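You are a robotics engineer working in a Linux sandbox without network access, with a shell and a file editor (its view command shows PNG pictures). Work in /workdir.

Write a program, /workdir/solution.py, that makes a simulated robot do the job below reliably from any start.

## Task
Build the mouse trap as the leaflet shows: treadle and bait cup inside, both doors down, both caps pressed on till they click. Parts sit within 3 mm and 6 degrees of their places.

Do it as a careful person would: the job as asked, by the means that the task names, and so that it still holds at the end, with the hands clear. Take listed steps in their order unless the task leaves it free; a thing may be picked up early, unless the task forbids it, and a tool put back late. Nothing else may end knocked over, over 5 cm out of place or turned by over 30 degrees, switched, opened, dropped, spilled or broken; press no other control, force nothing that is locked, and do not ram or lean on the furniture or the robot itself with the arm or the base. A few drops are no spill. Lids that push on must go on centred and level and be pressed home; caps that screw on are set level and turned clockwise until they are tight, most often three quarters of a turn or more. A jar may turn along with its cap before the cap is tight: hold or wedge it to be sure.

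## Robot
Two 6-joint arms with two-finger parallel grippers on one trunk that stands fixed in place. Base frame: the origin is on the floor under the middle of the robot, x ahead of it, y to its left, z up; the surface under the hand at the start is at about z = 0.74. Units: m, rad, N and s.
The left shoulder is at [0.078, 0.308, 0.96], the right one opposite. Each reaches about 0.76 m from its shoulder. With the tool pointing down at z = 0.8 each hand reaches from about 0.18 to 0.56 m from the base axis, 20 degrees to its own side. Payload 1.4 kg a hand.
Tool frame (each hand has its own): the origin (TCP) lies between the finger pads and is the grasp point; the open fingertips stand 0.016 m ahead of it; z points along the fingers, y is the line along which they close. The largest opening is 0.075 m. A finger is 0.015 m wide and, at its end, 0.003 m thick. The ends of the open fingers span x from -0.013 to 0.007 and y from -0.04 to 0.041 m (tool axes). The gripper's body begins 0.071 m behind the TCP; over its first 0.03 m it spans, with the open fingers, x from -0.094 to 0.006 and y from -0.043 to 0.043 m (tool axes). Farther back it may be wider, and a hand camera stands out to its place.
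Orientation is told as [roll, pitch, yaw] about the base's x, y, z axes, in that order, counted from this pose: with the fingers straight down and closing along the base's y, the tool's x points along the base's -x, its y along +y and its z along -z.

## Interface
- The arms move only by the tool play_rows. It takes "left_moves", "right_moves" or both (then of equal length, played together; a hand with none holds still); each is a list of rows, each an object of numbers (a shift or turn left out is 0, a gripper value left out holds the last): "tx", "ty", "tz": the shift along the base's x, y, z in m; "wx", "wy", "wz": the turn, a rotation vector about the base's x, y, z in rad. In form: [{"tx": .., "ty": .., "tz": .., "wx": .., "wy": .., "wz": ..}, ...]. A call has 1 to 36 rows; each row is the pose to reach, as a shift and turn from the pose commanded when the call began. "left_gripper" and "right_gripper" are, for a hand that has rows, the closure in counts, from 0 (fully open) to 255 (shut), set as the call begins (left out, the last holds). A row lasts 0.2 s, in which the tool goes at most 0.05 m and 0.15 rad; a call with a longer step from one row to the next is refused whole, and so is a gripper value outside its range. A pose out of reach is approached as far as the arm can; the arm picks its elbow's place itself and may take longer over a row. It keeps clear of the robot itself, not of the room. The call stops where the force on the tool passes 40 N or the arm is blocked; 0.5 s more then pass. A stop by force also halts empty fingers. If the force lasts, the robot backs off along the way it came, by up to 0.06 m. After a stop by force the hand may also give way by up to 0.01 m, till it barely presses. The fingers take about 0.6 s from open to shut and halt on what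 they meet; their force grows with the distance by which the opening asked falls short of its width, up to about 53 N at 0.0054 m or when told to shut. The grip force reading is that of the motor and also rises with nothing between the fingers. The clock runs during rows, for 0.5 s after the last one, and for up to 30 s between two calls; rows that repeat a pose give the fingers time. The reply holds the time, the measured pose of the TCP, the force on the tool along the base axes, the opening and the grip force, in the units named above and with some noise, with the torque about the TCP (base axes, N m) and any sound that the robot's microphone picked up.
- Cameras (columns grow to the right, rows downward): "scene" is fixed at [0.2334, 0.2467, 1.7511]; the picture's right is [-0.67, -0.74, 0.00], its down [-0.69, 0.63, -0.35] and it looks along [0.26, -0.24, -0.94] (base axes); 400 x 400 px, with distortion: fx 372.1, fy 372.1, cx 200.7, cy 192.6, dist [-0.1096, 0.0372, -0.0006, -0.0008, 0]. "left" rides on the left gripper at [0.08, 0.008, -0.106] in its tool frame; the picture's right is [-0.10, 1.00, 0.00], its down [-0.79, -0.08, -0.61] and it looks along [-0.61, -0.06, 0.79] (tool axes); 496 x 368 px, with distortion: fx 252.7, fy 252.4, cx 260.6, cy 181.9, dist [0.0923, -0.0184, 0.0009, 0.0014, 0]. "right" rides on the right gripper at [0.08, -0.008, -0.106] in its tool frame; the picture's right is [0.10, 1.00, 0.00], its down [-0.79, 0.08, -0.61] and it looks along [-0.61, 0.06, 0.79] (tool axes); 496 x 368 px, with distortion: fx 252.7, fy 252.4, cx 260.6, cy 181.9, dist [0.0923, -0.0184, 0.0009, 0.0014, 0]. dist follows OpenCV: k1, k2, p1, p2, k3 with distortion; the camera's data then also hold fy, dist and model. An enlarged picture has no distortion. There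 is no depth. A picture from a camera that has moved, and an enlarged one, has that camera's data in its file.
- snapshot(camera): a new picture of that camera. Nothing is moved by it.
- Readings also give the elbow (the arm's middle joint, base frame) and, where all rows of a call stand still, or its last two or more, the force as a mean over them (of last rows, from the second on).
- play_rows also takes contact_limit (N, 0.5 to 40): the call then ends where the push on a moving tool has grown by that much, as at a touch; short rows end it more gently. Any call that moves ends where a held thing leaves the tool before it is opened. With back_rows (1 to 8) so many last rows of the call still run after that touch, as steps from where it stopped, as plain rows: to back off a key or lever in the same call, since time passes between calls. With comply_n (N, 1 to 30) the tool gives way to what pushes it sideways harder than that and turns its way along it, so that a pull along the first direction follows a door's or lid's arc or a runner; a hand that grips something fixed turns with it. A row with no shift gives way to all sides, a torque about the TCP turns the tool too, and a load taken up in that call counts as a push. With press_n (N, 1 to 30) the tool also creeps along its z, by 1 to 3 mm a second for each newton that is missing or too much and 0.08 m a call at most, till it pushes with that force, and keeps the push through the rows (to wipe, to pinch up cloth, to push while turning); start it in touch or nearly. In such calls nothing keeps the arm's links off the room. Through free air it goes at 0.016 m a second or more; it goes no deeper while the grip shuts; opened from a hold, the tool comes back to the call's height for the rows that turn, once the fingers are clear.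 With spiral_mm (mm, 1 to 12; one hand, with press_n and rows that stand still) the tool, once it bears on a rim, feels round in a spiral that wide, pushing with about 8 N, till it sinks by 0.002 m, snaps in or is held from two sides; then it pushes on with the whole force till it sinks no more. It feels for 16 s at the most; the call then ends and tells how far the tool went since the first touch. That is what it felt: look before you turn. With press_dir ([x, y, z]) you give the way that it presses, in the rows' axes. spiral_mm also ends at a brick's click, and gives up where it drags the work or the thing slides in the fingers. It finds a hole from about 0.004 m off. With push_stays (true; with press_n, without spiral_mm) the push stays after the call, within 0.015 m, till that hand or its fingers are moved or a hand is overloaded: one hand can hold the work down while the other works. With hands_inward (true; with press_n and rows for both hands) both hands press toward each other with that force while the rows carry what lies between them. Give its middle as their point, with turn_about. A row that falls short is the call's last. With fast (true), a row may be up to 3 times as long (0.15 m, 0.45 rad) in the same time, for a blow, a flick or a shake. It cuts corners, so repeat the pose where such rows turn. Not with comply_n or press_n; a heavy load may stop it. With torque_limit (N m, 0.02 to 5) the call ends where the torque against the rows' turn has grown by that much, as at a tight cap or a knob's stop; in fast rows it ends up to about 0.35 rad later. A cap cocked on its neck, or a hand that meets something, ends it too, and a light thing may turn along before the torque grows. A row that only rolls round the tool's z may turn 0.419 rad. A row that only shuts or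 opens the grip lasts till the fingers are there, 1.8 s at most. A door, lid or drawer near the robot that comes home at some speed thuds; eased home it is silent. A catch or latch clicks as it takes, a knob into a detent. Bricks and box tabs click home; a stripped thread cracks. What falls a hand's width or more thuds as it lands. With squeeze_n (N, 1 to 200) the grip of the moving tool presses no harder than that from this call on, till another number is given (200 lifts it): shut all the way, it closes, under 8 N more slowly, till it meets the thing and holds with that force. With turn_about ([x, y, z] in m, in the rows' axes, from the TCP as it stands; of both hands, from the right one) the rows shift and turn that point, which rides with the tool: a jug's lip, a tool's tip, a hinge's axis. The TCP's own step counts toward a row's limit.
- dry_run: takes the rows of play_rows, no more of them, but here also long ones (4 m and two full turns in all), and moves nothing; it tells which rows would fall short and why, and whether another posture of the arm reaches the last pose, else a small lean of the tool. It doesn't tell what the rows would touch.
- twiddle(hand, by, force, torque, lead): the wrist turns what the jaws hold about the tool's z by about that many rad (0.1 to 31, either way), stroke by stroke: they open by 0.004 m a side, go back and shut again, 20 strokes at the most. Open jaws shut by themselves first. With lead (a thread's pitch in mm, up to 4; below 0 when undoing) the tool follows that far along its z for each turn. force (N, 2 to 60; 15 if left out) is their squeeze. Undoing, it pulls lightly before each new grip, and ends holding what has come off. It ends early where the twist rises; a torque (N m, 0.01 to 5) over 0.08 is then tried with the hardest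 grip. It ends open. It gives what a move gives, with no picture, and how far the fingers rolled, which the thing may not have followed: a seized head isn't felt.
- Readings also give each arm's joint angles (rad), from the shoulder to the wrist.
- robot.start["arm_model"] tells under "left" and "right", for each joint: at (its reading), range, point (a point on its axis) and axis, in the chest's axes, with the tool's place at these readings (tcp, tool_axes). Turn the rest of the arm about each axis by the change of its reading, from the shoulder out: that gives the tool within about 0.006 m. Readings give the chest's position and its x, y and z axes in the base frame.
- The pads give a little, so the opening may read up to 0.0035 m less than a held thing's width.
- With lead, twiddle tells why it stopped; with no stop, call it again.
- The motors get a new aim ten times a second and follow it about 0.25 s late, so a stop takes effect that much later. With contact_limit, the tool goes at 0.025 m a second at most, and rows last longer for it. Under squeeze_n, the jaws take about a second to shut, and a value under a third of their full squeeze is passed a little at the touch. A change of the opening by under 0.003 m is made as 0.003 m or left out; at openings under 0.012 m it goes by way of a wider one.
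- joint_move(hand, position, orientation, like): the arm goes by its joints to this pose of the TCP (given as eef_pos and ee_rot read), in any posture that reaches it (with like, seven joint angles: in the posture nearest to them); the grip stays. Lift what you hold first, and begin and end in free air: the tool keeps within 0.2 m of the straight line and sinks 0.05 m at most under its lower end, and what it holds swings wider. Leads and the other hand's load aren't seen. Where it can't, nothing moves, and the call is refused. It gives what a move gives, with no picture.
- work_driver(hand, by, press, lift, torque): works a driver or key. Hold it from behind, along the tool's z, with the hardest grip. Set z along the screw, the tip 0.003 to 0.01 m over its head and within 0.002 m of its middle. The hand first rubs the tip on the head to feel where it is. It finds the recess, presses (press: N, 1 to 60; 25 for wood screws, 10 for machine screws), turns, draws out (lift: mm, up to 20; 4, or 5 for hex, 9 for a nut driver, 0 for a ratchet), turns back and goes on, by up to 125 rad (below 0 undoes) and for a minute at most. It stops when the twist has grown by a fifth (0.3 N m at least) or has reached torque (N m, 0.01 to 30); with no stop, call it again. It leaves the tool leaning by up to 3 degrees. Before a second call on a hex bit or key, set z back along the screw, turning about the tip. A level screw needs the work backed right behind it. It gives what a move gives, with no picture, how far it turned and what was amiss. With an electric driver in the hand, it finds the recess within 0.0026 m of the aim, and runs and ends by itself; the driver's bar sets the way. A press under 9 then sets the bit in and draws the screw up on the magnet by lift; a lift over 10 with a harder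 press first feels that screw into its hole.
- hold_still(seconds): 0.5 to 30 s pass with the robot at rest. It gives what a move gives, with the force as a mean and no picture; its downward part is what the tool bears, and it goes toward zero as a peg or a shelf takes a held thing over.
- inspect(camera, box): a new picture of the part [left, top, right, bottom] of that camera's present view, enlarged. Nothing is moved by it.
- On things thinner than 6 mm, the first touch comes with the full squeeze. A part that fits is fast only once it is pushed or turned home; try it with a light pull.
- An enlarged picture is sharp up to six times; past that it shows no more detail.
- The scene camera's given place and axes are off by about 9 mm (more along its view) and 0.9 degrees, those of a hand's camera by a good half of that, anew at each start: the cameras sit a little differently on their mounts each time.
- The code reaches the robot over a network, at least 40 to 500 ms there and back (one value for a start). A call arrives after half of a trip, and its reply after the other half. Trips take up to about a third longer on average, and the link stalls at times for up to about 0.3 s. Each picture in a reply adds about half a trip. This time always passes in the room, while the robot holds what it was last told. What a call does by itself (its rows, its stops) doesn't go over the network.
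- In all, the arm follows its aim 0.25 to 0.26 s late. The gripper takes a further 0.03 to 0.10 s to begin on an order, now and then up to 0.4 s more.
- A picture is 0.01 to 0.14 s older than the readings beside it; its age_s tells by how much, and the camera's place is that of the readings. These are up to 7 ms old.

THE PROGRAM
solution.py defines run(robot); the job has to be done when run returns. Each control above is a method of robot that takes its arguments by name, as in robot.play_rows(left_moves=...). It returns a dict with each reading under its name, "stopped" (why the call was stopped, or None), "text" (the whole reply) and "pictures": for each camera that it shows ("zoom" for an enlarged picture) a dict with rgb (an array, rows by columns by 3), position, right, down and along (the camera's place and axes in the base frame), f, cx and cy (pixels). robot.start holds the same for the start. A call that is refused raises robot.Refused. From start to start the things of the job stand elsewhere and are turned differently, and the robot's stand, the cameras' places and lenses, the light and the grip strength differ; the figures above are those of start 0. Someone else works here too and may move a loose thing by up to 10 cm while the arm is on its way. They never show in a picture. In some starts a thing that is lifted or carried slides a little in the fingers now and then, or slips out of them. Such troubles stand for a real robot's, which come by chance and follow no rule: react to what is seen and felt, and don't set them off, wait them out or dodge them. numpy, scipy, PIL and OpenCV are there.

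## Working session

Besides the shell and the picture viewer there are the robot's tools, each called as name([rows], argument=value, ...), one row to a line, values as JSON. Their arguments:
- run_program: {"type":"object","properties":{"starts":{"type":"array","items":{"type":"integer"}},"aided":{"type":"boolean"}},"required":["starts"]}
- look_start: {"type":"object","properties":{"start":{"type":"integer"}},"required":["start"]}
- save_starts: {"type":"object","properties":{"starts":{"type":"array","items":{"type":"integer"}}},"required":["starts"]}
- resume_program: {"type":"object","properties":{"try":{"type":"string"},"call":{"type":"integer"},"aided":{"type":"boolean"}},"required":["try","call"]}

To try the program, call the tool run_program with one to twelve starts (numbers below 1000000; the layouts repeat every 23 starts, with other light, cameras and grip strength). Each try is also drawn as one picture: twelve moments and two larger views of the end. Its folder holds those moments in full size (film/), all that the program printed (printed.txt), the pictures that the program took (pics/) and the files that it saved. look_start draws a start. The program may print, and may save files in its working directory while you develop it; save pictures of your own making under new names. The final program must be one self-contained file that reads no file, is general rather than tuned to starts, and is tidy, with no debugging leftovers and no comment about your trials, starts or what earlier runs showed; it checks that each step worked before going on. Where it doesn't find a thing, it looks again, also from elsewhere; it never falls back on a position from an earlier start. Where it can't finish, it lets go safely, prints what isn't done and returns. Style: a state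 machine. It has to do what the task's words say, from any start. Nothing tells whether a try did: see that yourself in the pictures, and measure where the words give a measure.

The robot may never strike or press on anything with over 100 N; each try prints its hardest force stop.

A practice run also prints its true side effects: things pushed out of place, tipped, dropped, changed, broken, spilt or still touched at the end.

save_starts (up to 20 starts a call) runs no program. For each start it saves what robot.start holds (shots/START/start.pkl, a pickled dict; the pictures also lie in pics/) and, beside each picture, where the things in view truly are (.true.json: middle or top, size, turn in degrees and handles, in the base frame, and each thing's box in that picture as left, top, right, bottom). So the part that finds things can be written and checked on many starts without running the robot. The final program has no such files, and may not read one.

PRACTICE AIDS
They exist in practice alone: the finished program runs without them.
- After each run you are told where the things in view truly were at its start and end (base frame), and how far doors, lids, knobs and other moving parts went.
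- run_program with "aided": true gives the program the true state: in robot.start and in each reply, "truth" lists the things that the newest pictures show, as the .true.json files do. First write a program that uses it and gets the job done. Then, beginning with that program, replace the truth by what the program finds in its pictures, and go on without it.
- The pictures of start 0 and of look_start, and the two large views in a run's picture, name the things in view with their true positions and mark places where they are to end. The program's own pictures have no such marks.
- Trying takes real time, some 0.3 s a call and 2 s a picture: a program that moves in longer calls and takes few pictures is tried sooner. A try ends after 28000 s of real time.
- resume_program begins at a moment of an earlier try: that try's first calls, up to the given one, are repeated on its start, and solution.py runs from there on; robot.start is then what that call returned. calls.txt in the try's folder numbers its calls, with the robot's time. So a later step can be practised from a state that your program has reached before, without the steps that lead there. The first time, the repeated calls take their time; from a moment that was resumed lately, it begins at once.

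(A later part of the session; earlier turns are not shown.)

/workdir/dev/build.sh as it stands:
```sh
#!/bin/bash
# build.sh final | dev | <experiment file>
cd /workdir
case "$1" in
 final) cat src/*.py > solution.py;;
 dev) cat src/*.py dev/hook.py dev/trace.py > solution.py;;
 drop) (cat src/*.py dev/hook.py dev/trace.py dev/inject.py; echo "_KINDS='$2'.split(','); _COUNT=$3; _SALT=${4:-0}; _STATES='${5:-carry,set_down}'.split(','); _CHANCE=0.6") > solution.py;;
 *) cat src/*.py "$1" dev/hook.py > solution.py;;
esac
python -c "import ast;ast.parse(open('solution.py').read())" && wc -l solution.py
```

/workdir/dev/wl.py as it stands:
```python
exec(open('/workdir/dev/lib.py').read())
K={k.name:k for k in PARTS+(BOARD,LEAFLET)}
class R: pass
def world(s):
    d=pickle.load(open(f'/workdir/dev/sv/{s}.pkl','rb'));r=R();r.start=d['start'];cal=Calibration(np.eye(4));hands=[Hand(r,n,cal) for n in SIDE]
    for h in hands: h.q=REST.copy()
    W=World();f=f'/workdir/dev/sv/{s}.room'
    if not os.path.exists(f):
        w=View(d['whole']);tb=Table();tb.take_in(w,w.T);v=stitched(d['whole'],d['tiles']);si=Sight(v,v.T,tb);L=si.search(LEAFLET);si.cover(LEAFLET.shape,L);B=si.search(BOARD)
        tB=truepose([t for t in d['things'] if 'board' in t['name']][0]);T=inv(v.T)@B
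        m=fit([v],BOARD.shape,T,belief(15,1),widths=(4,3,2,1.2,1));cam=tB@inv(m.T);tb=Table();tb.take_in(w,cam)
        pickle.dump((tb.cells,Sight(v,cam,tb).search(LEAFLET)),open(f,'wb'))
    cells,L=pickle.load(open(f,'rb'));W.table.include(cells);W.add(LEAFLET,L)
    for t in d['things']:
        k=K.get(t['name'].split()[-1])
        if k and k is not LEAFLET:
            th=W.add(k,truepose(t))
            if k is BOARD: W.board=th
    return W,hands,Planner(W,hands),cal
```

```bash
cd /workdir; dev/build.sh dev; cd dev; (JIT="-6,2" nohup nice -n 19 python t12.py none 0 0 1 5 7 8 9 11 12 15 16 17 18 19 20 22 2 3 4 6 10 13 14 21 > jit1.txt 2>&1 &)
```

```text
3172 solution.py
```

run_program(starts=[117,118,119,129,121,113,148,128,123,131,134,137])

```text
start 117: the program ran to its end; ended at 1202 s after 836 calls; force stops 0; side effects: none; picture: runs/038_start117/film.png
truly, at the start (base frame, m): trap board middle [0.494, 0.038, 0.784], turned -93.0 degrees; trap treadle middle [0.37, 0.007, 0.754], turned 54.0 degrees; bait cup middle [0.347, 0.084, 0.752], turned -115.0 degrees; mesh tunnel middle [0.585, 0.397, 0.77], turned -88.0 degrees; carrying handle middle [0.404, -0.149, 0.759], turned -122.0 degrees; door guide middle [0.371, 0.378, 0.779], turned -121.0 degrees; drop door middle [0.56, -0.201, 0.797], turned -90.0 degrees; door guide middle [0.397, 0.21, 0.779], turned -74.0 degrees; drop door middle [0.56, -0.257, 0.797], turned -90.0 degrees; push cap middle [0.498, -0.298, 0.748], turned -141.0 degrees; push cap middle [0.315, -0.056, 0.748], turned 45.0 degrees
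truly, at the end (base frame, m): trap board middle [0.42, -0.175, 0.784], turned -94.0 degrees; trap treadle middle [0.421, -0.153, 0.768], turned -94.0 degrees; bait cup middle [0.418, -0.213, 0.766], turned -134.0 degrees; mesh tunnel middle [0.421, -0.175, 0.784], turned -94.0 degrees; carrying handle middle [0.421, -0.175, 0.833], turned -93.0 degrees; door guide middle [0.425, -0.097, 0.793], turned -94.0 degrees; drop door middle [0.424, -0.096, 0.805], turned -94.0 degrees; door guide middle [0.416, -0.254, 0.793], turned -94.0 degrees; drop door middle [0.417, -0.255, 0.805], turned -93.0 degrees; push cap middle [0.463, -0.178, 0.827], turned -69.0 degrees; push cap middle [0.377, -0.173, 0.827], turned 10.0 degrees
carry: the tunnel has slipped out of the fingers
The trap is built.
calls 836 cpu 285

start 118: the program ran to its end; ended at 1269 s after 671 calls; force stops 0; side effects: none; picture: runs/038_start118/film.png
truly, at the start (base frame, m): trap board middle [0.565, 0.14, 0.784], turned 91.0 degrees; trap treadle middle [0.508, -0.081, 0.754], turned -98.0 degrees; bait cup middle [0.375, 0.313, 0.752], turned 7.0 degrees; mesh tunnel middle [0.516, 0.342, 0.77], turned -6.0 degrees; carrying handle middle [0.323, -0.15, 0.759], turned 126.0 degrees; door guide middle [0.347, 0.404, 0.779], turned -54.0 degrees; drop door middle [0.51, -0.201, 0.797], turned -90.0 degrees; door guide middle [0.33, 0.254, 0.779], turned -96.0 degrees; drop door middle [0.51, -0.257, 0.797], turned -90.0 degrees; push cap middle [0.444, -0.117, 0.748], turned 127.0 degrees; push cap middle [0.333, -0.039, 0.748], turned -16.0 degrees
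truly, at the end (base frame, m): trap board middle [0.351, 0.035, 0.784], turned 91.0 degrees; trap treadle middle [0.352, 0.012, 0.768], turned 91.0 degrees; bait cup middle [0.351, 0.073, 0.766], turned -66.0 degrees; mesh tunnel middle [0.351, 0.036, 0.784], turned -89.0 degrees; carrying handle middle [0.352, 0.035, 0.833], turned 91.0 degrees; door guide middle [0.353, -0.044, 0.793], turned -89.0 degrees; drop door middle [0.354, -0.043, 0.805], turned -89.0 degrees; door guide middle [0.35, 0.114, 0.793], turned -89.0 degrees; drop door middle [0.351, 0.114, 0.805], turned -89.0 degrees; push cap middle [0.394, 0.036, 0.827], turned 131.0 degrees; push cap middle [0.308, 0.035, 0.827], turned -44.0 degrees
The trap is built.
calls 671 cpu 178

start 119: the program ran to its end; ended at 864 s after 670 calls; force stops 0; side effects: none; picture: runs/038_start119/film.png
truly, at the start (base frame, m): trap board middle [0.436, -0.109, 0.784], turned 84.0 degrees; trap treadle middle [0.411, 0.1, 0.754], turned 48.0 degrees; bait cup middle [0.427, 0.211, 0.752], turned 170.0 degrees; mesh tunnel middle [0.749, 0.229, 0.77], turned 153.0 degrees; carrying handle middle [0.711, -0.396, 0.759], turned 26.0 degrees; door guide middle [0.499, 0.306, 0.779], turned -113.0 degrees; drop door middle [0.56, -0.351, 0.797], turned -90.0 degrees; door guide middle [0.534, 0.121, 0.779], turned -113.0 degrees; drop door middle [0.56, -0.407, 0.797], turned -90.0 degrees; push cap middle [0.44, -0.256, 0.748], turned -60.0 degrees; push cap middle [0.356, -0.304, 0.748], turned -29.0 degrees
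truly, at the end (base frame, m): trap board middle [0.437, -0.109, 0.784], turned 84.0 degrees; trap treadle middle [0.435, -0.133, 0.768], turned 84.0 degrees; bait cup middle [0.442, -0.071, 0.766], turned 134.0 degrees; mesh tunnel middle [0.438, -0.109, 0.784], turned 84.0 degrees; carrying handle middle [0.438, -0.109, 0.833], turned 84.0 degrees; door guide middle [0.446, -0.031, 0.793], turned -96.0 degrees; drop door middle [0.43, -0.187, 0.805], turned -96.0 degrees; door guide middle [0.429, -0.188, 0.793], turned -96.0 degrees; drop door middle [0.447, -0.031, 0.805], turned -95.0 degrees; push cap middle [0.48, -0.114, 0.827], turned -36.0 degrees; push cap middle [0.394, -0.105, 0.827], turned -19.0 degrees
The trap is built.
calls 670 cpu 169

start 129: the program ran to its end; ended at 1157 s after 718 calls; force stops 0; side effects: none; picture: runs/038_start129/film.png
truly, at the start (base frame, m): trap board middle [0.534, 0.135, 0.784], turned -84.0 degrees; trap treadle middle [0.37, 0.096, 0.754], turned -73.0 degrees; bait cup middle [0.551, 0.333, 0.752], turned 126.0 degrees; mesh tunnel middle [0.59, 0.446, 0.77], turned -102.0 degrees; carrying handle middle [0.409, -0.161, 0.759], turned 49.0 degrees; door guide middle [0.4, 0.427, 0.779], turned -111.0 degrees; drop door middle [0.56, -0.151, 0.797], turned -90.0 degrees; door guide middle [0.441, 0.307, 0.779], turned -86.0 degrees; drop door middle [0.56, -0.207, 0.797], turned -90.0 degrees; push cap middle [0.441, -0.009, 0.748], turned -20.0 degrees; push cap middle [0.446, -0.252, 0.748], turned 52.0 degrees
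truly, at the end (base frame, m): trap board middle [0.424, -0.068, 0.784], turned -84.0 degrees; trap treadle middle [0.422, -0.045, 0.768], turned -84.0 degrees; bait cup middle [0.429, -0.105, 0.766], turned 86.0 degrees; mesh tunnel middle [0.425, -0.068, 0.784], turned 96.0 degrees; carrying handle middle [0.424, -0.068, 0.833], turned 96.0 degrees; door guide middle [0.415, 0.01, 0.793], turned -84.0 degrees; drop door middle [0.416, 0.011, 0.805], turned -84.0 degrees; door guide middle [0.433, -0.146, 0.793], turned -83.0 degrees; drop door middle [0.434, -0.147, 0.805], turned -83.0 degrees; push cap middle [0.381, -0.072, 0.827], turned -29.0 degrees; push cap middle [0.467, -0.063, 0.827], turned 88.0 degrees
The trap is built.
calls 718 cpu 161

start 121: the program ran to its end; ended at 961 s after 686 calls; force stops 0; side effects: none; picture: runs/038_start121/film.png
truly, at the start (base frame, m): trap board middle [0.54, 0.148, 0.784], turned -90.0 degrees; trap treadle middle [0.518, -0.016, 0.754], turned 1.0 degrees; bait cup middle [0.631, 0.004, 0.752], turned -174.0 degrees; mesh tunnel middle [0.499, 0.311, 0.77], turned -177.0 degrees; carrying handle middle [0.417, 0.133, 0.759], turned 42.0 degrees; door guide middle [0.459, 0.428, 0.779], turned -68.0 degrees; drop door middle [0.56, -0.151, 0.797], turned -90.0 degrees; door guide middle [0.412, 0.368, 0.779], turned -92.0 degrees; drop door middle [0.56, -0.207, 0.797], turned -90.0 degrees; push cap middle [0.469, -0.16, 0.748], turned 98.0 degrees; push cap middle [0.469, -0.093, 0.748], turned -116.0 degrees
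truly, at the end (base frame, m): trap board middle [0.402, -0.013, 0.784], turned -90.0 degrees; trap treadle middle [0.403, 0.01, 0.768], turned -89.0 degrees; bait cup middle [0.402, -0.051, 0.766], turned -176.0 degrees; mesh tunnel middle [0.402, -0.013, 0.784], turned 90.0 degrees; carrying handle middle [0.402, -0.012, 0.833], turned 90.0 degrees; door guide middle [0.403, -0.092, 0.793], turned -90.0 degrees; drop door middle [0.401, 0.066, 0.805], turned -90.0 degrees; door guide middle [0.402, 0.066, 0.793], turned -90.0 degrees; drop door middle [0.403, -0.091, 0.805], turned -89.0 degrees; push cap middle [0.445, -0.012, 0.827], turned 112.0 degrees; push cap middle [0.359, -0.013, 0.827], turned -134.0 degrees
The trap is built.
calls 686 cpu 184

start 113: the program ran to its end; ended at 1110 s after 753 calls; force stops 0; side effects: none; picture: runs/038_start113/film.png
truly, at the start (base frame, m): trap board middle [0.546, 0.154, 0.784], turned 1.0 degrees; trap treadle middle [0.574, 0.287, 0.754], turned 13.0 degrees; bait cup middle [0.394, 0.002, 0.752], turned 142.0 degrees; mesh tunnel middle [0.592, 0.405, 0.77], turned 96.0 degrees; carrying handle middle [0.458, -0.149, 0.759], turned 28.0 degrees; door guide middle [0.44, 0.315, 0.779], turned -81.0 degrees; drop door middle [0.56, -0.251, 0.797], turned -90.0 degrees; door guide middle [0.472, 0.258, 0.779], turned -85.0 degrees; drop door middle [0.56, -0.307, 0.797], turned -90.0 degrees; push cap middle [0.622, -0.079, 0.748], turned -101.0 degrees; push cap middle [0.44, -0.018, 0.748], turned -8.0 degrees
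truly, at the end (base frame, m): trap board middle [0.413, -0.171, 0.784], turned 90.0 degrees; trap treadle middle [0.414, -0.194, 0.768], turned 91.0 degrees; bait cup middle [0.413, -0.133, 0.766], turned 113.0 degrees; mesh tunnel middle [0.414, -0.172, 0.784], turned 90.0 degrees; carrying handle middle [0.413, -0.171, 0.833], turned 90.0 degrees; door guide middle [0.412, -0.092, 0.793], turned -89.0 degrees; drop door middle [0.415, -0.25, 0.805], turned 90.0 degrees; door guide middle [0.414, -0.25, 0.793], turned -90.0 degrees; drop door middle [0.412, -0.092, 0.805], turned -89.0 degrees; push cap middle [0.37, -0.171, 0.827], turned -87.0 degrees; push cap middle [0.456, -0.17, 0.827], turned -8.0 degrees
The trap is built.
calls 753 cpu 182

start 148: the program ran to its end; ended at 744 s after 561 calls; force stops 0; side effects: none; picture: runs/038_start148/film.png
truly, at the start (base frame, m): trap board middle [0.422, -0.182, 0.784], turned 20.0 degrees; trap treadle middle [0.295, -0.086, 0.754], turned 25.0 degrees; bait cup middle [0.491, -0.011, 0.752], turned -111.0 degrees; mesh tunnel middle [0.603, -0.071, 0.77], turned -6.0 degrees; carrying handle middle [0.426, -0.362, 0.759], turned 139.0 degrees; door guide middle [0.653, 0.074, 0.779], turned -149.0 degrees; drop door middle [0.254, -0.397, 0.797], turned -135.0 degrees; door guide middle [0.536, 0.071, 0.779], turned -117.0 degrees; drop door middle [0.214, -0.436, 0.797], turned -135.0 degrees; push cap middle [0.175, -0.27, 0.748], turned -105.0 degrees; push cap middle [0.254, -0.14, 0.748], turned -11.0 degrees; mouse trap leaflet middle [0.632, -0.344, 0.873], turned -135.0 degrees
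truly, at the end (base frame, m): trap board middle [0.425, -0.187, 0.784], turned 21.0 degrees; trap treadle middle [0.403, -0.195, 0.768], turned 21.0 degrees; bait cup middle [0.461, -0.173, 0.766], turned -120.0 degrees; mesh tunnel middle [0.603, -0.071, 0.77], turned -6.0 degrees; carrying handle middle [0.426, -0.362, 0.759], turned 139.0 degrees; door guide middle [0.653, 0.074, 0.779], turned -149.0 degrees; drop door middle [0.254, -0.397, 0.797], turned -135.0 degrees; door guide middle [0.509, 0.048, 0.779], turned -88.0 degrees; drop door middle [0.214, -0.436, 0.797], turned -135.0 degrees; push cap middle [0.222, -0.274, 0.748], turned -135.0 degrees; push cap middle [0.254, -0.14, 0.748], turned -11.0 degrees; mouse trap leaflet middle [0.632, -0.344, 0.873], turned -135.0 degrees
unjam: the guide does not go into its place
unjam: the guide does not go into its place
find_board: there is no clear way
find_board: there is no clear way
find_board: there is no clear way
find_board: there is no clear way
find_board: there is no clear way
find_board: there is no clear way
find_board: there is no clear way
find_board: there is no clear way
find_board: there is no clear way
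find_board: there is no clear way
find_board: there is no clear way
find_board: there is no clear way
find_board: there is no clear way
Not built in: guide, guide, tunnel, door, door, handle, cap, cap
calls 561 cpu 111

start 128: the program ran to its end; ended at 1301 s after 683 calls; force stops 0; side effects: none; picture: runs/038_start128/film.png
truly, at the start (base frame, m): trap board middle [0.523, 0.127, 0.784], turned 117.0 degrees; trap treadle middle [0.424, -0.118, 0.754], turned -6.0 degrees; bait cup middle [0.369, 0.182, 0.752], turned 9.0 degrees; mesh tunnel middle [0.624, 0.384, 0.77], turned 74.0 degrees; carrying handle middle [0.364, -0.239, 0.759], turned 44.0 degrees; door guide middle [0.484, 0.38, 0.779], turned -84.0 degrees; drop door middle [0.51, -0.201, 0.797], turned -90.0 degrees; door guide middle [0.353, 0.326, 0.779], turned -101.0 degrees; drop door middle [0.51, -0.257, 0.797], turned -90.0 degrees; push cap middle [0.423, -0.055, 0.748], turned -7.0 degrees; push cap middle [0.593, -0.111, 0.748], turned 66.0 degrees
truly, at the end (base frame, m): trap board middle [0.398, 0.032, 0.784], turned 177.0 degrees; trap treadle middle [0.421, 0.032, 0.768], turned 177.0 degrees; bait cup middle [0.36, 0.034, 0.766], turned -24.0 degrees; mesh tunnel middle [0.399, 0.033, 0.784], turned -3.0 degrees; carrying handle middle [0.398, 0.032, 0.833], turned 177.0 degrees; door guide middle [0.477, 0.028, 0.793], turned 177.0 degrees; drop door middle [0.319, 0.036, 0.805], turned 177.0 degrees; door guide middle [0.32, 0.036, 0.793], turned 177.0 degrees; drop door middle [0.477, 0.029, 0.805], turned 177.0 degrees; push cap middle [0.4, 0.075, 0.827], turned -70.0 degrees; push cap middle [0.396, -0.011, 0.827], turned 108.0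 degrees
The trap is built.
calls 683 cpu 281

start 123: the program ran to its end; ended at 1246 s after 731 calls; force stops 0; side effects: none; picture: runs/038_start123/film.png
truly, at the start (base frame, m): trap board middle [0.527, 0.133, 0.784], turned 61.0 degrees; trap treadle middle [0.724, 0.422, 0.754], turned 36.0 degrees; bait cup middle [0.456, -0.153, 0.752], turned -99.0 degrees; mesh tunnel middle [0.587, 0.348, 0.77], turned 20.0 degrees; carrying handle middle [0.376, -0.153, 0.759], turned 156.0 degrees; door guide middle [0.508, 0.499, 0.779], turned -89.0 degrees; drop door middle [0.56, -0.151, 0.797], turned -90.0 degrees; door guide middle [0.489, 0.435, 0.779], turned -99.0 degrees; drop door middle [0.56, -0.207, 0.797], turned -90.0 degrees; push cap middle [0.374, -0.042, 0.748], turned 64.0 degrees; push cap middle [0.35, 0.151, 0.748], turned -128.0 degrees
truly, at the end (base frame, m): trap board middle [0.445, 0.001, 0.784], turned 121.0 degrees; trap treadle middle [0.458, -0.018, 0.768], turned 121.0 degrees; bait cup middle [0.426, 0.034, 0.766], turned -110.0 degrees; mesh tunnel middle [0.445, 0.002, 0.784], turned -59.0 degrees; carrying handle middle [0.445, 0.001, 0.833], turned 121.0 degrees; door guide middle [0.405, 0.069, 0.793], turned -59.0 degrees; drop door middle [0.405, 0.07, 0.805], turned -59.0 degrees; door guide middle [0.487, -0.066, 0.793], turned -59.0 degrees; drop door middle [0.487, -0.065, 0.805], turned -59.0 degrees; push cap middle [0.409, -0.021, 0.827], turned 64.0 degrees; push cap middle [0.482, 0.024, 0.827], turned -147.0 degrees
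The trap is built.
calls 731 cpu 318

start 131: the program ran to its end; ended at 1055 s after 721 calls; force stops 0; side effects: none; picture: runs/038_start131/film.png
truly, at the start (base frame, m): trap board middle [0.517, 0.141, 0.784], turned 99.0 degrees; trap treadle middle [0.397, 0.082, 0.754], turned -169.0 degrees; bait cup middle [0.39, 0.183, 0.752], turned -120.0 degrees; mesh tunnel middle [0.579, 0.412, 0.77], turned 12.0 degrees; carrying handle middle [0.639, 0.019, 0.759], turned 11.0 degrees; door guide middle [0.465, 0.511, 0.779], turned -99.0 degrees; drop door middle [0.56, -0.151, 0.797], turned -90.0 degrees; door guide middle [0.417, 0.361, 0.779], turned -126.0 degrees; drop door middle [0.56, -0.207, 0.797], turned -90.0 degrees; push cap middle [0.438, -0.04, 0.748], turned 95.0 degrees; push cap middle [0.339, 0.066, 0.748], turned -132.0 degrees
truly, at the end (base frame, m): trap board middle [0.438, 0.03, 0.784], turned 69.0 degrees; trap treadle middle [0.43, 0.007, 0.768], turned 69.0 degrees; bait cup middle [0.452, 0.065, 0.766], turned -157.0 degrees; mesh tunnel middle [0.439, 0.03, 0.784], turned -111.0 degrees; carrying handle middle [0.439, 0.029, 0.833], turned 68.0 degrees; door guide middle [0.409, -0.044, 0.793], turned -111.0 degrees; drop door middle [0.409, -0.044, 0.805], turned -111.0 degrees; door guide middle [0.467, 0.103, 0.793], turned -111.0 degrees; drop door middle [0.468, 0.103, 0.805], turned -111.0 degrees; push cap middle [0.398, 0.045, 0.827], turned 145.0 degrees; push cap middle [0.478, 0.014, 0.827], turned -140.0 degrees
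The trap is built.
calls 721 cpu 281

start 134: the program ran to its end; ended at 965 s after 698 calls; force stops 0; side effects: none; picture: runs/038_start134/film.png
truly, at the start (base frame, m): trap board middle [0.482, 0.179, 0.784], turned 56.0 degrees; trap treadle middle [0.433, 0.563, 0.754], turned -155.0 degrees; bait cup middle [0.359, -0.03, 0.752], turned -1.0 degrees; mesh tunnel middle [0.63, 0.448, 0.77], turned 71.0 degrees; carrying handle middle [0.554, -0.037, 0.759], turned 55.0 degrees; door guide middle [0.507, 0.472, 0.779], turned -92.0 degrees; drop door middle [0.56, -0.151, 0.797], turned -90.0 degrees; door guide middle [0.406, 0.394, 0.779], turned -89.0 degrees; drop door middle [0.56, -0.207, 0.797], turned -90.0 degrees; push cap middle [0.627, 0.114, 0.748], turned 45.0 degrees; push cap middle [0.417, 0.004, 0.748], turned 149.0 degrees
truly, at the end (base frame, m): trap board middle [0.419, -0.154, 0.784], turned 70.0 degrees; trap treadle middle [0.412, -0.176, 0.768], turned 70.0 degrees; bait cup middle [0.431, -0.119, 0.766], turned -18.0 degrees; mesh tunnel middle [0.419, -0.155, 0.784], turned 71.0 degrees; carrying handle middle [0.419, -0.155, 0.833], turned 70.0 degrees; door guide middle [0.445, -0.08, 0.793], turned -110.0 degrees; drop door middle [0.445, -0.081, 0.805], turned -109.0 degrees; door guide middle [0.392, -0.229, 0.793], turned 71.0 degrees; drop door middle [0.392, -0.229, 0.805], turned -109.0 degrees; push cap middle [0.379, -0.14, 0.827], turned 11.0 degrees; push cap middle [0.46, -0.169, 0.827], turned 115.0 degrees
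The trap is built.
calls 698 cpu 161

start 137: the program ran to its end; ended at 1076 s after 705 calls; force stops 0; side effects: none; picture: runs/038_start137/film.png
truly, at the start (base frame, m): trap board middle [0.502, 0.118, 0.784], turned 101.0 degrees; trap treadle middle [0.374, -0.03, 0.754], turned 40.0 degrees; bait cup middle [0.614, 0.34, 0.752], turned -179.0 degrees; mesh tunnel middle [0.602, 0.439, 0.77], turned -50.0 degrees; carrying handle middle [0.537, -0.329, 0.759], turned -58.0 degrees; door guide middle [0.395, 0.49, 0.779], turned -70.0 degrees; drop door middle [0.56, -0.151, 0.797], turned -90.0 degrees; door guide middle [0.394, 0.318, 0.779], turned -112.0 degrees; drop door middle [0.56, -0.207, 0.797], turned -90.0 degrees; push cap middle [0.372, 0.26, 0.748], turned 6.0 degrees; push cap middle [0.433, -0.11, 0.748], turned -176.0 degrees
truly, at the end (base frame, m): trap board middle [0.408, 0.029, 0.784], turned 90.0 degrees; trap treadle middle [0.408, 0.006, 0.768], turned 90.0 degrees; bait cup middle [0.407, 0.067, 0.766], turned 122.0 degrees; mesh tunnel middle [0.408, 0.03, 0.784], turned -90.0 degrees; carrying handle middle [0.408, 0.029, 0.833], turned -90.0 degrees; door guide middle [0.408, -0.05, 0.793], turned -90.0 degrees; drop door middle [0.409, -0.05, 0.805], turned -90.0 degrees; door guide middle [0.407, 0.108, 0.793], turned -90.0 degrees; drop door middle [0.408, 0.108, 0.805], turned -90.0 degrees; push cap middle [0.451, 0.03, 0.827], turned -14.0 degrees; push cap middle [0.365, 0.029, 0.827], turned -161.0 degrees
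The trap is built.
calls 705 cpu 231
```

```bash
cd /workdir/dev; cat jit1.txt | cut -c1-200 | tail -60; ps aux | grep python | head
```

```text
0 58s  tre:L12h40> cup:R12h63> boa:L5h20> tre:L12h55 cup:R12h64 gui:L12h22 gui:L36h24 tun:L24h42 doo:R24h110 doo:R24h78 han:R12h73 cap:R12h37 cap:R24h88
1 70s  han:R12h20> boa:L5h20> tre:L24h73 cup:L12h33 gui:L12h64 gui:L36h41 tun:L21h18> tun:L24h27 doo:R24h109 doo:R24h111 han:R12h53 cap:R12h119 cap:R24h106
5 148s  han:R12h25> boa:R30h37> tre:L12h36 cup:L12h49 gui:L12h23 gui:L36h84 tun:L24h36 doo:R0h111 doo:R24h62 han:R12h59 cap:R12h96 cap:R12h114
7 160s  tre:L36h20> tre:R12h59 cup:R12h36 gui:R12h87 gui:L54(2.5,1.9)h20> gui:R12h80 tun:R24h112 doo:R12h62 doo:R24h72 han:R12h62 cap:R12h58 cap:R12h56
8 411s  cup:R12h25> boa:L5h38> tun:L24h21> tre:L54h60> tre:R12h46 cup:R12h50 gui:L12h80 gui:L12h26> gui:R46h111 tun:L12h36 doo:R24h119 doo:R24h113 han:R24h97 cap:R24h43 cap:L24h104
9 128s  han:R12h23> boa:L5h18> tre:L24h21 cup:L12h36 gui:L12h30 gui:L36h23 tun:L36h23 doo:R24h115 doo:R24h106 han:R12h59 cap:R12h93 cap:L12h57
11 205s  han:R24h41> cap:R12h25> boa:L30h38> tre:L24h23 cup:R12h102 gui:L12h23 gui:L36h23 tun:L36h68 doo:R24h115 doo:R24h107 han:R12h50 cap:R12h74 cap:R12h120
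12 165s  boa:R30h25> tre:L0h20> tre:L12h41 cup:L24h29 gui:L12h43 gui:L36h39 tun:L21h18> tun:L12h24 doo:R24h110 doo:R24h78 han:R48(2.8,2.5)h57> han:R12h58 cap:R12h91 cap:R12h46
15 253s  tre:L12h21> boa:L5h25> tre:L12h101 cup:L12h68 gui:L12h69 gui:L12h33 tun:L12h50 doo:R0h81 doo:R24h62 han:R12h105 cap:L12h80 cap:L15h106
16 152s  cap:R12h22> boa:L30h40> tre:L24h41 cup:L12h22 gui:L12h23 gui:L36h64 tun:L24h22 doo:R24h104 doo:R24h105 han:L46(3.2,1.1)h82 cap:R12h71 cap:R12h120
17 144s  boa:R30h28> tre:R12h40 cup:L24h31 gui:L12h36 gui:L36h69 tun:L36h26 doo:R24h110 doo:R24h77 han:R12h114 cap:L24h68 cap:R12h54
18 78s  cap:R12h35> boa:R30h67> tre:R0h51 cup:R12h36 gui:L36h80 gui:R17h46 DRAG:r66/2[-0.04  0.  ]r66 DRAG:l55/7[-0.14  0.  ]r55 tun:R29h45> tun:R12h100 doo:R0h62 doo:R24h56 han:R12h114 cap:R12h53 cap
19 57s  boa:L30h33> tre:L46h59 cup:R12h40 gui:L24h36 gui:L12h20> gui:R12h112 tun:L46h41 doo:R24h90 doo:R24h111 han:R36h93 cap:R12h111 cap:L36h36
20 65s  cap:R0(4.0,0.0)h59> boa:L5h20> tre:L12h36 cup:L12h23 gui:L12h19 gui:L36h84 tun:L15h19> tun:L12h30 doo:R24h110 doo:R24h88 han:R0h111 cap:L12h95 cap:R12h60
22 59s  tre:R12h21> cap:R12h20> boa:L5h20> tre:R12h42 cup:L36h20 gui:L12h34 gui:L36h21 tun:L36h22 doo:R24h115 doo:R24h106 han:R12h111 cap:R12h113 cap:L12h36
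2 86s  han:R12h20> boa:R30h40> tre:L24h42 cup:R12h36 gui:L24h36 gui:R46h75 tun:L21h19> tun:L36h20 doo:R24h107 doo:R24h107 han:R12h91 cap:R12h72 cap:R12h57
agent    15327  0.0  0.0   4320  2652 ?        S    23:50   0:00 grep python
```

```bash
cd /workdir; cat runs/038_start148/notes.txt | cut -c1-220 | head -120
```

```text
[0 0s] LOCATE cpu 1
[0 0s]  forget board
[12 4s]  scene board 
[12 4s] CALIBRATE cpu 2
[14 13s]  grip 75.0 -> 75.2
[15 13s]  fingers #1 q0.95 n120 d(2.04 -3.14 -4.13 | -0.25 0.83 0.16) sd(0.1 0.2 0.3|0.2 0.3 0.3)
[16 16s]  grip 50.0 -> 50.0
[17 16s]  fingers #2 q0.94 n120 d(0.22 0.05 -0.19 | 0.02 0.16 0.03) sd(0.1 0.1 0.2|0.1 0.2 0.2)
[18 19s]  grip 25.0 -> 24.8
[19 19s]  fingers #3 q0.91 n120 d(0.33 0.04 -0.15 | 0.02 0.08 0.10) sd(0.1 0.0 0.2|0.1 0.2 0.1)
[21 23s]  board #4 q0.82 n809 d(1.44 4.68 -2.64 | 0.09 -0.59 -0.75) sd(0.1 0.2 0.4|0.2 0.1 0.1) 
[23 29s]  board #5 q0.78 n777 d(3.13 1.29 -1.39 | 0.23 -0.27 0.60) sd(0.2 0.2 0.3|0.1 0.1 0.1) 
[25 34s]  board #6 q0.77 n821 d(2.46 2.38 -6.34 | 0.44 -0.20 0.23) sd(0.2 0.2 0.2|0.1 0.1 0.1) 
[27 38s]  board #7 q0.80 n797 d(1.97 3.58 -6.03 | 0.46 0.22 0.40) sd(0.1 0.2 0.2|0.1 0.1 0.1) 
[29 40s]  board #8 q0.77 n776 d(-1.23 0.93 -4.04 | 0.18 0.22 0.08) sd(0.1 0.3 0.1|0.1 0.1 0.1) 
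[32 48s]  grip 75.0 -> 75.2
[33 48s]  fingers #9 q0.94 n120 d(0.95 3.38 -4.02 | -0.22 0.48 0.23) sd(0.1 0.2 0.3|0.2 0.3 0.3)
[34 51s]  grip 50.0 -> 50.0
[35 51s]  fingers #10 q0.96 n120 d(0.22 -0.00 -0.19 | -0.02 0.15 0.01) sd(0.1 0.1 0.2|0.1 0.2 0.2)
[36 54s]  grip 25.0 -> 24.8
[37 54s]  fingers #11 q0.88 n120 d(0.32 -0.06 -0.16 | -0.05 0.07 -0.09) sd(0.1 0.0 0.2|0.1 0.2 0.1)
[39 57s]  board #12 q0.83 n791 d(1.88 1.77 -6.91 | -0.72 0.48 2.89) sd(0.1 0.1 0.2|0.1 0.1 0.1) 
[41 65s]  board #13 q0.85 n697 d(-0.11 0.98 -1.17 | 0.48 0.55 0.27) sd(0.1 0.1 0.3|0.1 0.1 0.1) 
[43 67s]  board #14 q0.80 n818 d(0.35 0.88 0.00 | -0.02 -0.03 -0.01) sd(0.1 0.1 0.2|0.1 0.1 0.0) 
[45 71s]  board #15 q0.76 n771 d(-2.10 -0.43 -0.77 | -0.00 0.04 -0.18) sd(0.2 0.2 0.2|0.1 0.1 0.1) 
[47 76s]  board #16 q0.77 n808 d(0.36 1.79 -0.78 | 0.18 0.11 -0.04) sd(0.1 0.2 0.2|0.1 0.1 0.1) 
[60 84s]  stock ['guide', 'guide', 'treadle', 'cup', 'tunnel', 'handle', 'cap', 'cap'] missing ['door', 'door']
[60 84s] SURVEY cpu 11
[70 84s]  stock ['guide', 'guide', 'treadle', 'cup', 'tunnel', 'handle', 'cap', 'cap'] missing ['door', 'door']
[82 100s]  stock ['guide', 'guide', 'treadle', 'cup', 'tunnel', 'handle', 'cap', 'cap'] missing ['door', 'door']
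[93 107s]  stock ['guide', 'guide', 'treadle', 'cup', 'tunnel', 'handle', 'cap', 'cap'] missing ['door', 'door']
[96 118s]  stock ['guide', 'guide', 'treadle', 'cup', 'tunnel', 'handle', 'cap', 'cap'] missing ['door', 'door']
[98 121s]  stock ['guide', 'guide', 'treadle', 'cup', 'tunnel', 'handle', 'cap', 'cap'] missing ['door', 'door']
[100 126s]  stock ['guide', 'guide', 'treadle', 'cup', 'tunnel', 'handle', 'cap', 'cap'] missing ['door', 'door']
[102 129s]  stock ['guide', 'guide', 'treadle', 'cup', 'tunnel', 'handle', 'cap', 'cap'] missing ['door', 'door']
[105 136s]  stock ['guide', 'guide', 'treadle', 'cup', 'tunnel', 'handle', 'cap', 'cap'] missing ['door', 'door']
[107 139s]  stock ['guide', 'guide', 'treadle', 'cup', 'tunnel', 'handle', 'cap', 'cap'] missing ['door', 'door']
[109 144s]  stock ['guide', 'guide', 'treadle', 'cup', 'tunnel', 'handle', 'cap', 'cap'] missing ['door', 'door']
[111 147s]  stock ['guide', 'guide', 'treadle', 'cup', 'tunnel', 'handle', 'cap', 'cap', 'door', 'door'] missing []
[111 147s] PLAN cpu 18
[111 147s] MOVE cap right lean 36 w15 cost 1.2 1.2 [ 0.1701 -0.2687] -> [ 0.225 -0.275]
[111 147s] APPROACH cpu 31
[112 163s]  grip 34.0 -> 34.0
[115 165s]  loose #17 q0.90 n80 d(-0.08 -0.02 -0.47 | 0.10 0.03 -0.00) sd(0.5 0.1 1.3|0.5 0.5 0.5) 
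[115 165s] GRASP cpu 31
[116 170s]  settle (-0.23 0.06 1.24 | 0.10 0.19 -0.07) looks 0
[117 170s]  loose #18 q0.90 n56 d(3.71 1.11 -1.17 | 0.56 -0.28 0.00) sd(0.1 0.1 0.9|0.5 0.5 0.5) 
[118 172s]  settle (-0.28 0.08 0.32 | 0.07 0.35 -0.23) looks 1
[119 172s]  loose #19 q0.89 n55 d(-0.86 -0.50 -1.01 | 0.48 -0.06 0.00) sd(0.1 0.1 0.9|0.5 0.5 0.5) 
[123 177s]  descend -0.1 (-0.38 -0.08 -0.11 | -0.37 -0.19 0.02) lags [0.8, -0.3, 1.2, 0.3, -0.9, 0.2, -0.4, -0.1] F [-0.3, -0.3, 0.1]
[124 180s]  grip 0.0 -> 13.6
[124 180s] LIFT cpu 31
[126 181s]  held #20 q0.96 n35 d(-0.34 0.06 0.00 | -0.04 -0.06 0.00) sd(0.2 0.2 0.8|0.7 0.6 0.8) w13.6 
[126 181s] CARRY cpu 32
[127 187s] SET_DOWN cpu 32
[128 189s]  settle (-1.80 0.39 1.58 | 0.36 0.23 -0.10) looks 0
[129 189s]  held #21 q0.97 n35 d(0.02 0.03 -0.04 | 0.05 -0.03 -0.00) sd(0.1 0.2 0.5|0.7 0.4 0.8) w13.6 
[138 200s]  descend 10.5 (-2.25 0.70 10.55 | -0.44 1.44 0.51) lags [0.0, -0.2, 0.0, -0.6, -1.4, -0.3, 3.8, 5.7] F [0.1, 0.1, 4.5]
[138 200s] RELEASE cpu 32
[140 204s]  grip 34.0 -> 33.6
[143 208s]  loose #22 q0.92 n61 d(-0.36 -0.02 0.00 | -0.00 -0.03 -0.00) sd(0.3 0.2 1.3|0.5 0.5 0.5) 
[143 208s] PLAN cpu 33
[143 208s] MOVE treadle right lean 0 w4 cost 0.0 0.0 [ 0.2901 -0.0852] -> seat
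[143 208s] APPROACH cpu 45
[144 223s]  grip 23.0 -> 22.8
[147 226s]  loose #23 q0.63 n198 d(0.00 -0.01 -0.03 | -0.32 -0.15 0.08) sd(0.2 0.1 0.7|0.3 0.5 0.2) 
[147 226s] GRASP cpu 46
[148 231s]  settle (1.96 0.44 1.09 | 0.05 -0.40 0.23) looks 0
[149 231s]  loose #24 q0.53 n172 d(0.14 0.00 0.21 | -0.19 0.06 0.13) sd(0.2 0.1 0.4|0.2 0.4 0.2) 
[156 240s]  descend 0.6 (-0.73 -0.74 0.55 | 0.09 0.07 0.12) lags [1.1, 0.4, -0.1, 0.4, 1.0, 0.3, 0.1, 0.6] F [-0.1, 0.3, -0.2]
[157 242s]  grip 0.0 -> 3.2
[157 242s] LIFT cpu 46
[159 244s]  held #25 q0.75 n135 d(-0.17 0.11 0.25 | 0.84 -0.17 0.03) sd(0.2 0.1 0.3|0.3 0.4 0.2) w3.2 
[159 244s] CARRY cpu 46
[161 249s]  board #26 q0.77 n537 d(1.05 0.39 0.73 | 0.07 -0.18 0.06) sd(0.1 0.1 0.3|0.1 0.1 0.1) 
[162 249s]  held #27 q0.84 n135 d(0.14 0.05 -0.22 | 0.16 -0.09 0.02) sd(0.2 0.1 0.3|0.3 0.3 0.2) w3.2 
[163 254s]  settle (0.35 1.30 -0.16 | 0.36 0.38 -0.16) looks 0
[165 254s]  held #28 q0.76 n135 d(3.68 0.04 2.56 | -0.03 -27.74 0.50) sd(0.2 0.1 0.3|0.3 0.6 0.2) w3.2 
[165 254s]  board #29 q0.79 n832 d(1.42 -0.88 0.20 | 0.10 -0.23 -0.18) sd(0.1 0.0 0.1|0.1 0.1 0.0) 
[165 254s]   off (-0.90 1.81 27.67 | -0.41 0.64 0.39) side 2.21 up 27.81 F [-0.3, -0.4, 0.2]
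[165 254s] LINE_UP cpu 50
[166 259s]  settle (-0.38 -0.78 0.21 | -0.26 -0.12 -0.09) looks 1
[168 259s]  held #30 q0.77 n135 d(0.01 -0.01 0.03 | 0.09 -0.08 -0.10) sd(0.2 0.1 0.3|0.3 0.3 0.2) w3.2 
[168 259s]  board #31 q0.80 n737 d(0.62 -0.85 0.18 | -0.00 -0.13 -0.10) sd(0.1 0.0 0.1|0.1 0.1 0.0) 
[168 259s]   off (-0.13 -0.40 12.41 | 0.22 -0.16 -0.12) side 0.48 up 12.37 F [-0.3, -0.3, -0.1]
[169 262s]  settle (-0.74 -0.79 0.63 | -0.06 0.30 0.23) looks 2
[171 262s]  held #32 q0.80 n135 d(-0.02 -0.02 0.04 | 0.00 -0.04 -0.13) sd(0.2 0.1 0.3|0.3 0.3 0.2) w3.2 
[171 262s]  board #33 q0.79 n734 d(-0.08 -0.33 -0.04 | 0.08 -0.01 -0.04) sd(0.1 0.0 0.1|0.1 0.1 0.0) 
[171 262s]   off (-0.60 -0.83 13.26 | -0.11 0.25 -0.31) side 1.18 up 13.31 F [-0.5, 0.2, 1.2]
[171 262s] INSERT cpu 50
[175 268s]  descend 6.9 (1.13 -0.70 6.92 | 0.12 -0.38 0.03) lags [1.7, -0.2, 0.2, 0.6, -1.1, 0.8, 1.2, 4.7] F [0.4, -0.1, 10.2]
[177 268s]  held #34 q0.76 n135 d(0.00 -0.09 0.09 | -0.16 -0.10 -0.08) sd(0.2 0.1 0.3|0.3 0.3 0.2) w3.2 
[177 268s]  board #35 q0.80 n692 d(1.11 -0.37 -0.50 | 0.09 -0.21 -0.06) sd(0.1 0.0 0.1|0.1 0.1 0.0) 
[177 268s]   off (-0.12 -1.07 4.53 | -0.32 -0.23 0.05) side 1.11 up 4.47 F [0.4, -0.1, 10.2]
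[177 268s] UNJAM cpu 51
[179 271s] LINE_UP cpu 51
[180 273s]  settle (0.15 -0.06 0.77 | 0.31 0.23 0.01) looks 3
[182 273s]  held #36 q0.80 n135 d(-0.02 0.06 0.04 | 0.05 -0.10 -0.07) sd(0.2 0.1 0.3|0.3 0.4 0.2) w3.2 
[182 273s]  board #37 q0.79 n744 d(0.73 -0.49 0.26 | 0.01 -0.13 -0.08) sd(0.1 0.0 0.1|0.1 0.1 0.0) 
[182 273s]   off (0.42 -0.07 12.52 | -0.18 0.04 -0.06) side 0.42 up 12.53 F [-0.6, -0.6, 0.0]
[182 273s] INSERT cpu 52
[187 280s]  descend 2.5 (0.40 -0.63 2.53 | 0.18 0.03 0.12) lags [1.2, -1.3, 0.8, -0.0, -0.2, -0.5, 1.2, 2.5] F [-0.8, -0.5, 5.8]
[189 280s]  held #38 q0.76 n125 d(0.03 0.08 0.01 | 0.16 -0.13 0.00) sd(0.2 0.1 0.3|0.3 0.4 0.2) w3.2 
[189 280s]  board #39 q0.80 n680 d(0.72 -0.35 -0.27 | 0.03 -0.13 -0.08) sd(0.1 0.0 0.1|0.1 0.1 0.0) 
[189 280s]   off (-0.04 -0.68 -0.00 | -0.09 0.04 -0.01) side 0.68 up 0.00 F [-0.8, -0.5, 5.8]
[189 280s] RELEASE cpu 52
[190 282s]  forget treadle
[191 285s]  grip 14.0 -> 14.0
[192 287s] CHECK cpu 52
[194 287s]  board #40 q0.71 n1166 d(-0.14 -0.35 0.47 | 0.12 -0.06 0.01) sd(0.1 0.0 0.1|0.1 0.1 0.0) 
[194 287s]  built treadle #41 q0.68 n176 d(0.05 -0.54 -0.24 | 0.01 0.05 -0.07) sd(0.2 0.1 0.3|0.2 0.4 0.2) ok
[195 290s] PLAN cpu 53
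[195 290s] MOVE cup right lean 24 w24 cost 0.2 0.2 [ 0.4859 -0.0096] -> seat
[195 290s] APPROACH cpu 64
[196 304s]  grip 43.0 -> 43.2
[199 306s]  loose #42 q0.92 n108 d(-1.34 0.01 -0.86 | -0.08 -0.06 -0.00) sd(0.5 0.1 0.7|0.4 0.4 0.5) 
[199 306s] GRASP cpu 64
[200 310s]  settle (0.61 0.23 -0.08 | 0.14 -0.23 0.11) looks 0
[201 310s]  loose #43 q0.86 n113 d(1.62 0.72 -0.37 | 0.03 0.29 -0.01) sd(0.3 0.1 0.3|0.3 0.3 0.5) 
[208 318s]  descend 0.7 (0.71 0.75 0.73 | 0.20 -0.19 0.08) lags [-0.1, 1.2, 1.2, 1.0, 0.9, -0.1, 1.4, 0.7] F [0.1, -0.1, 0.1]
```

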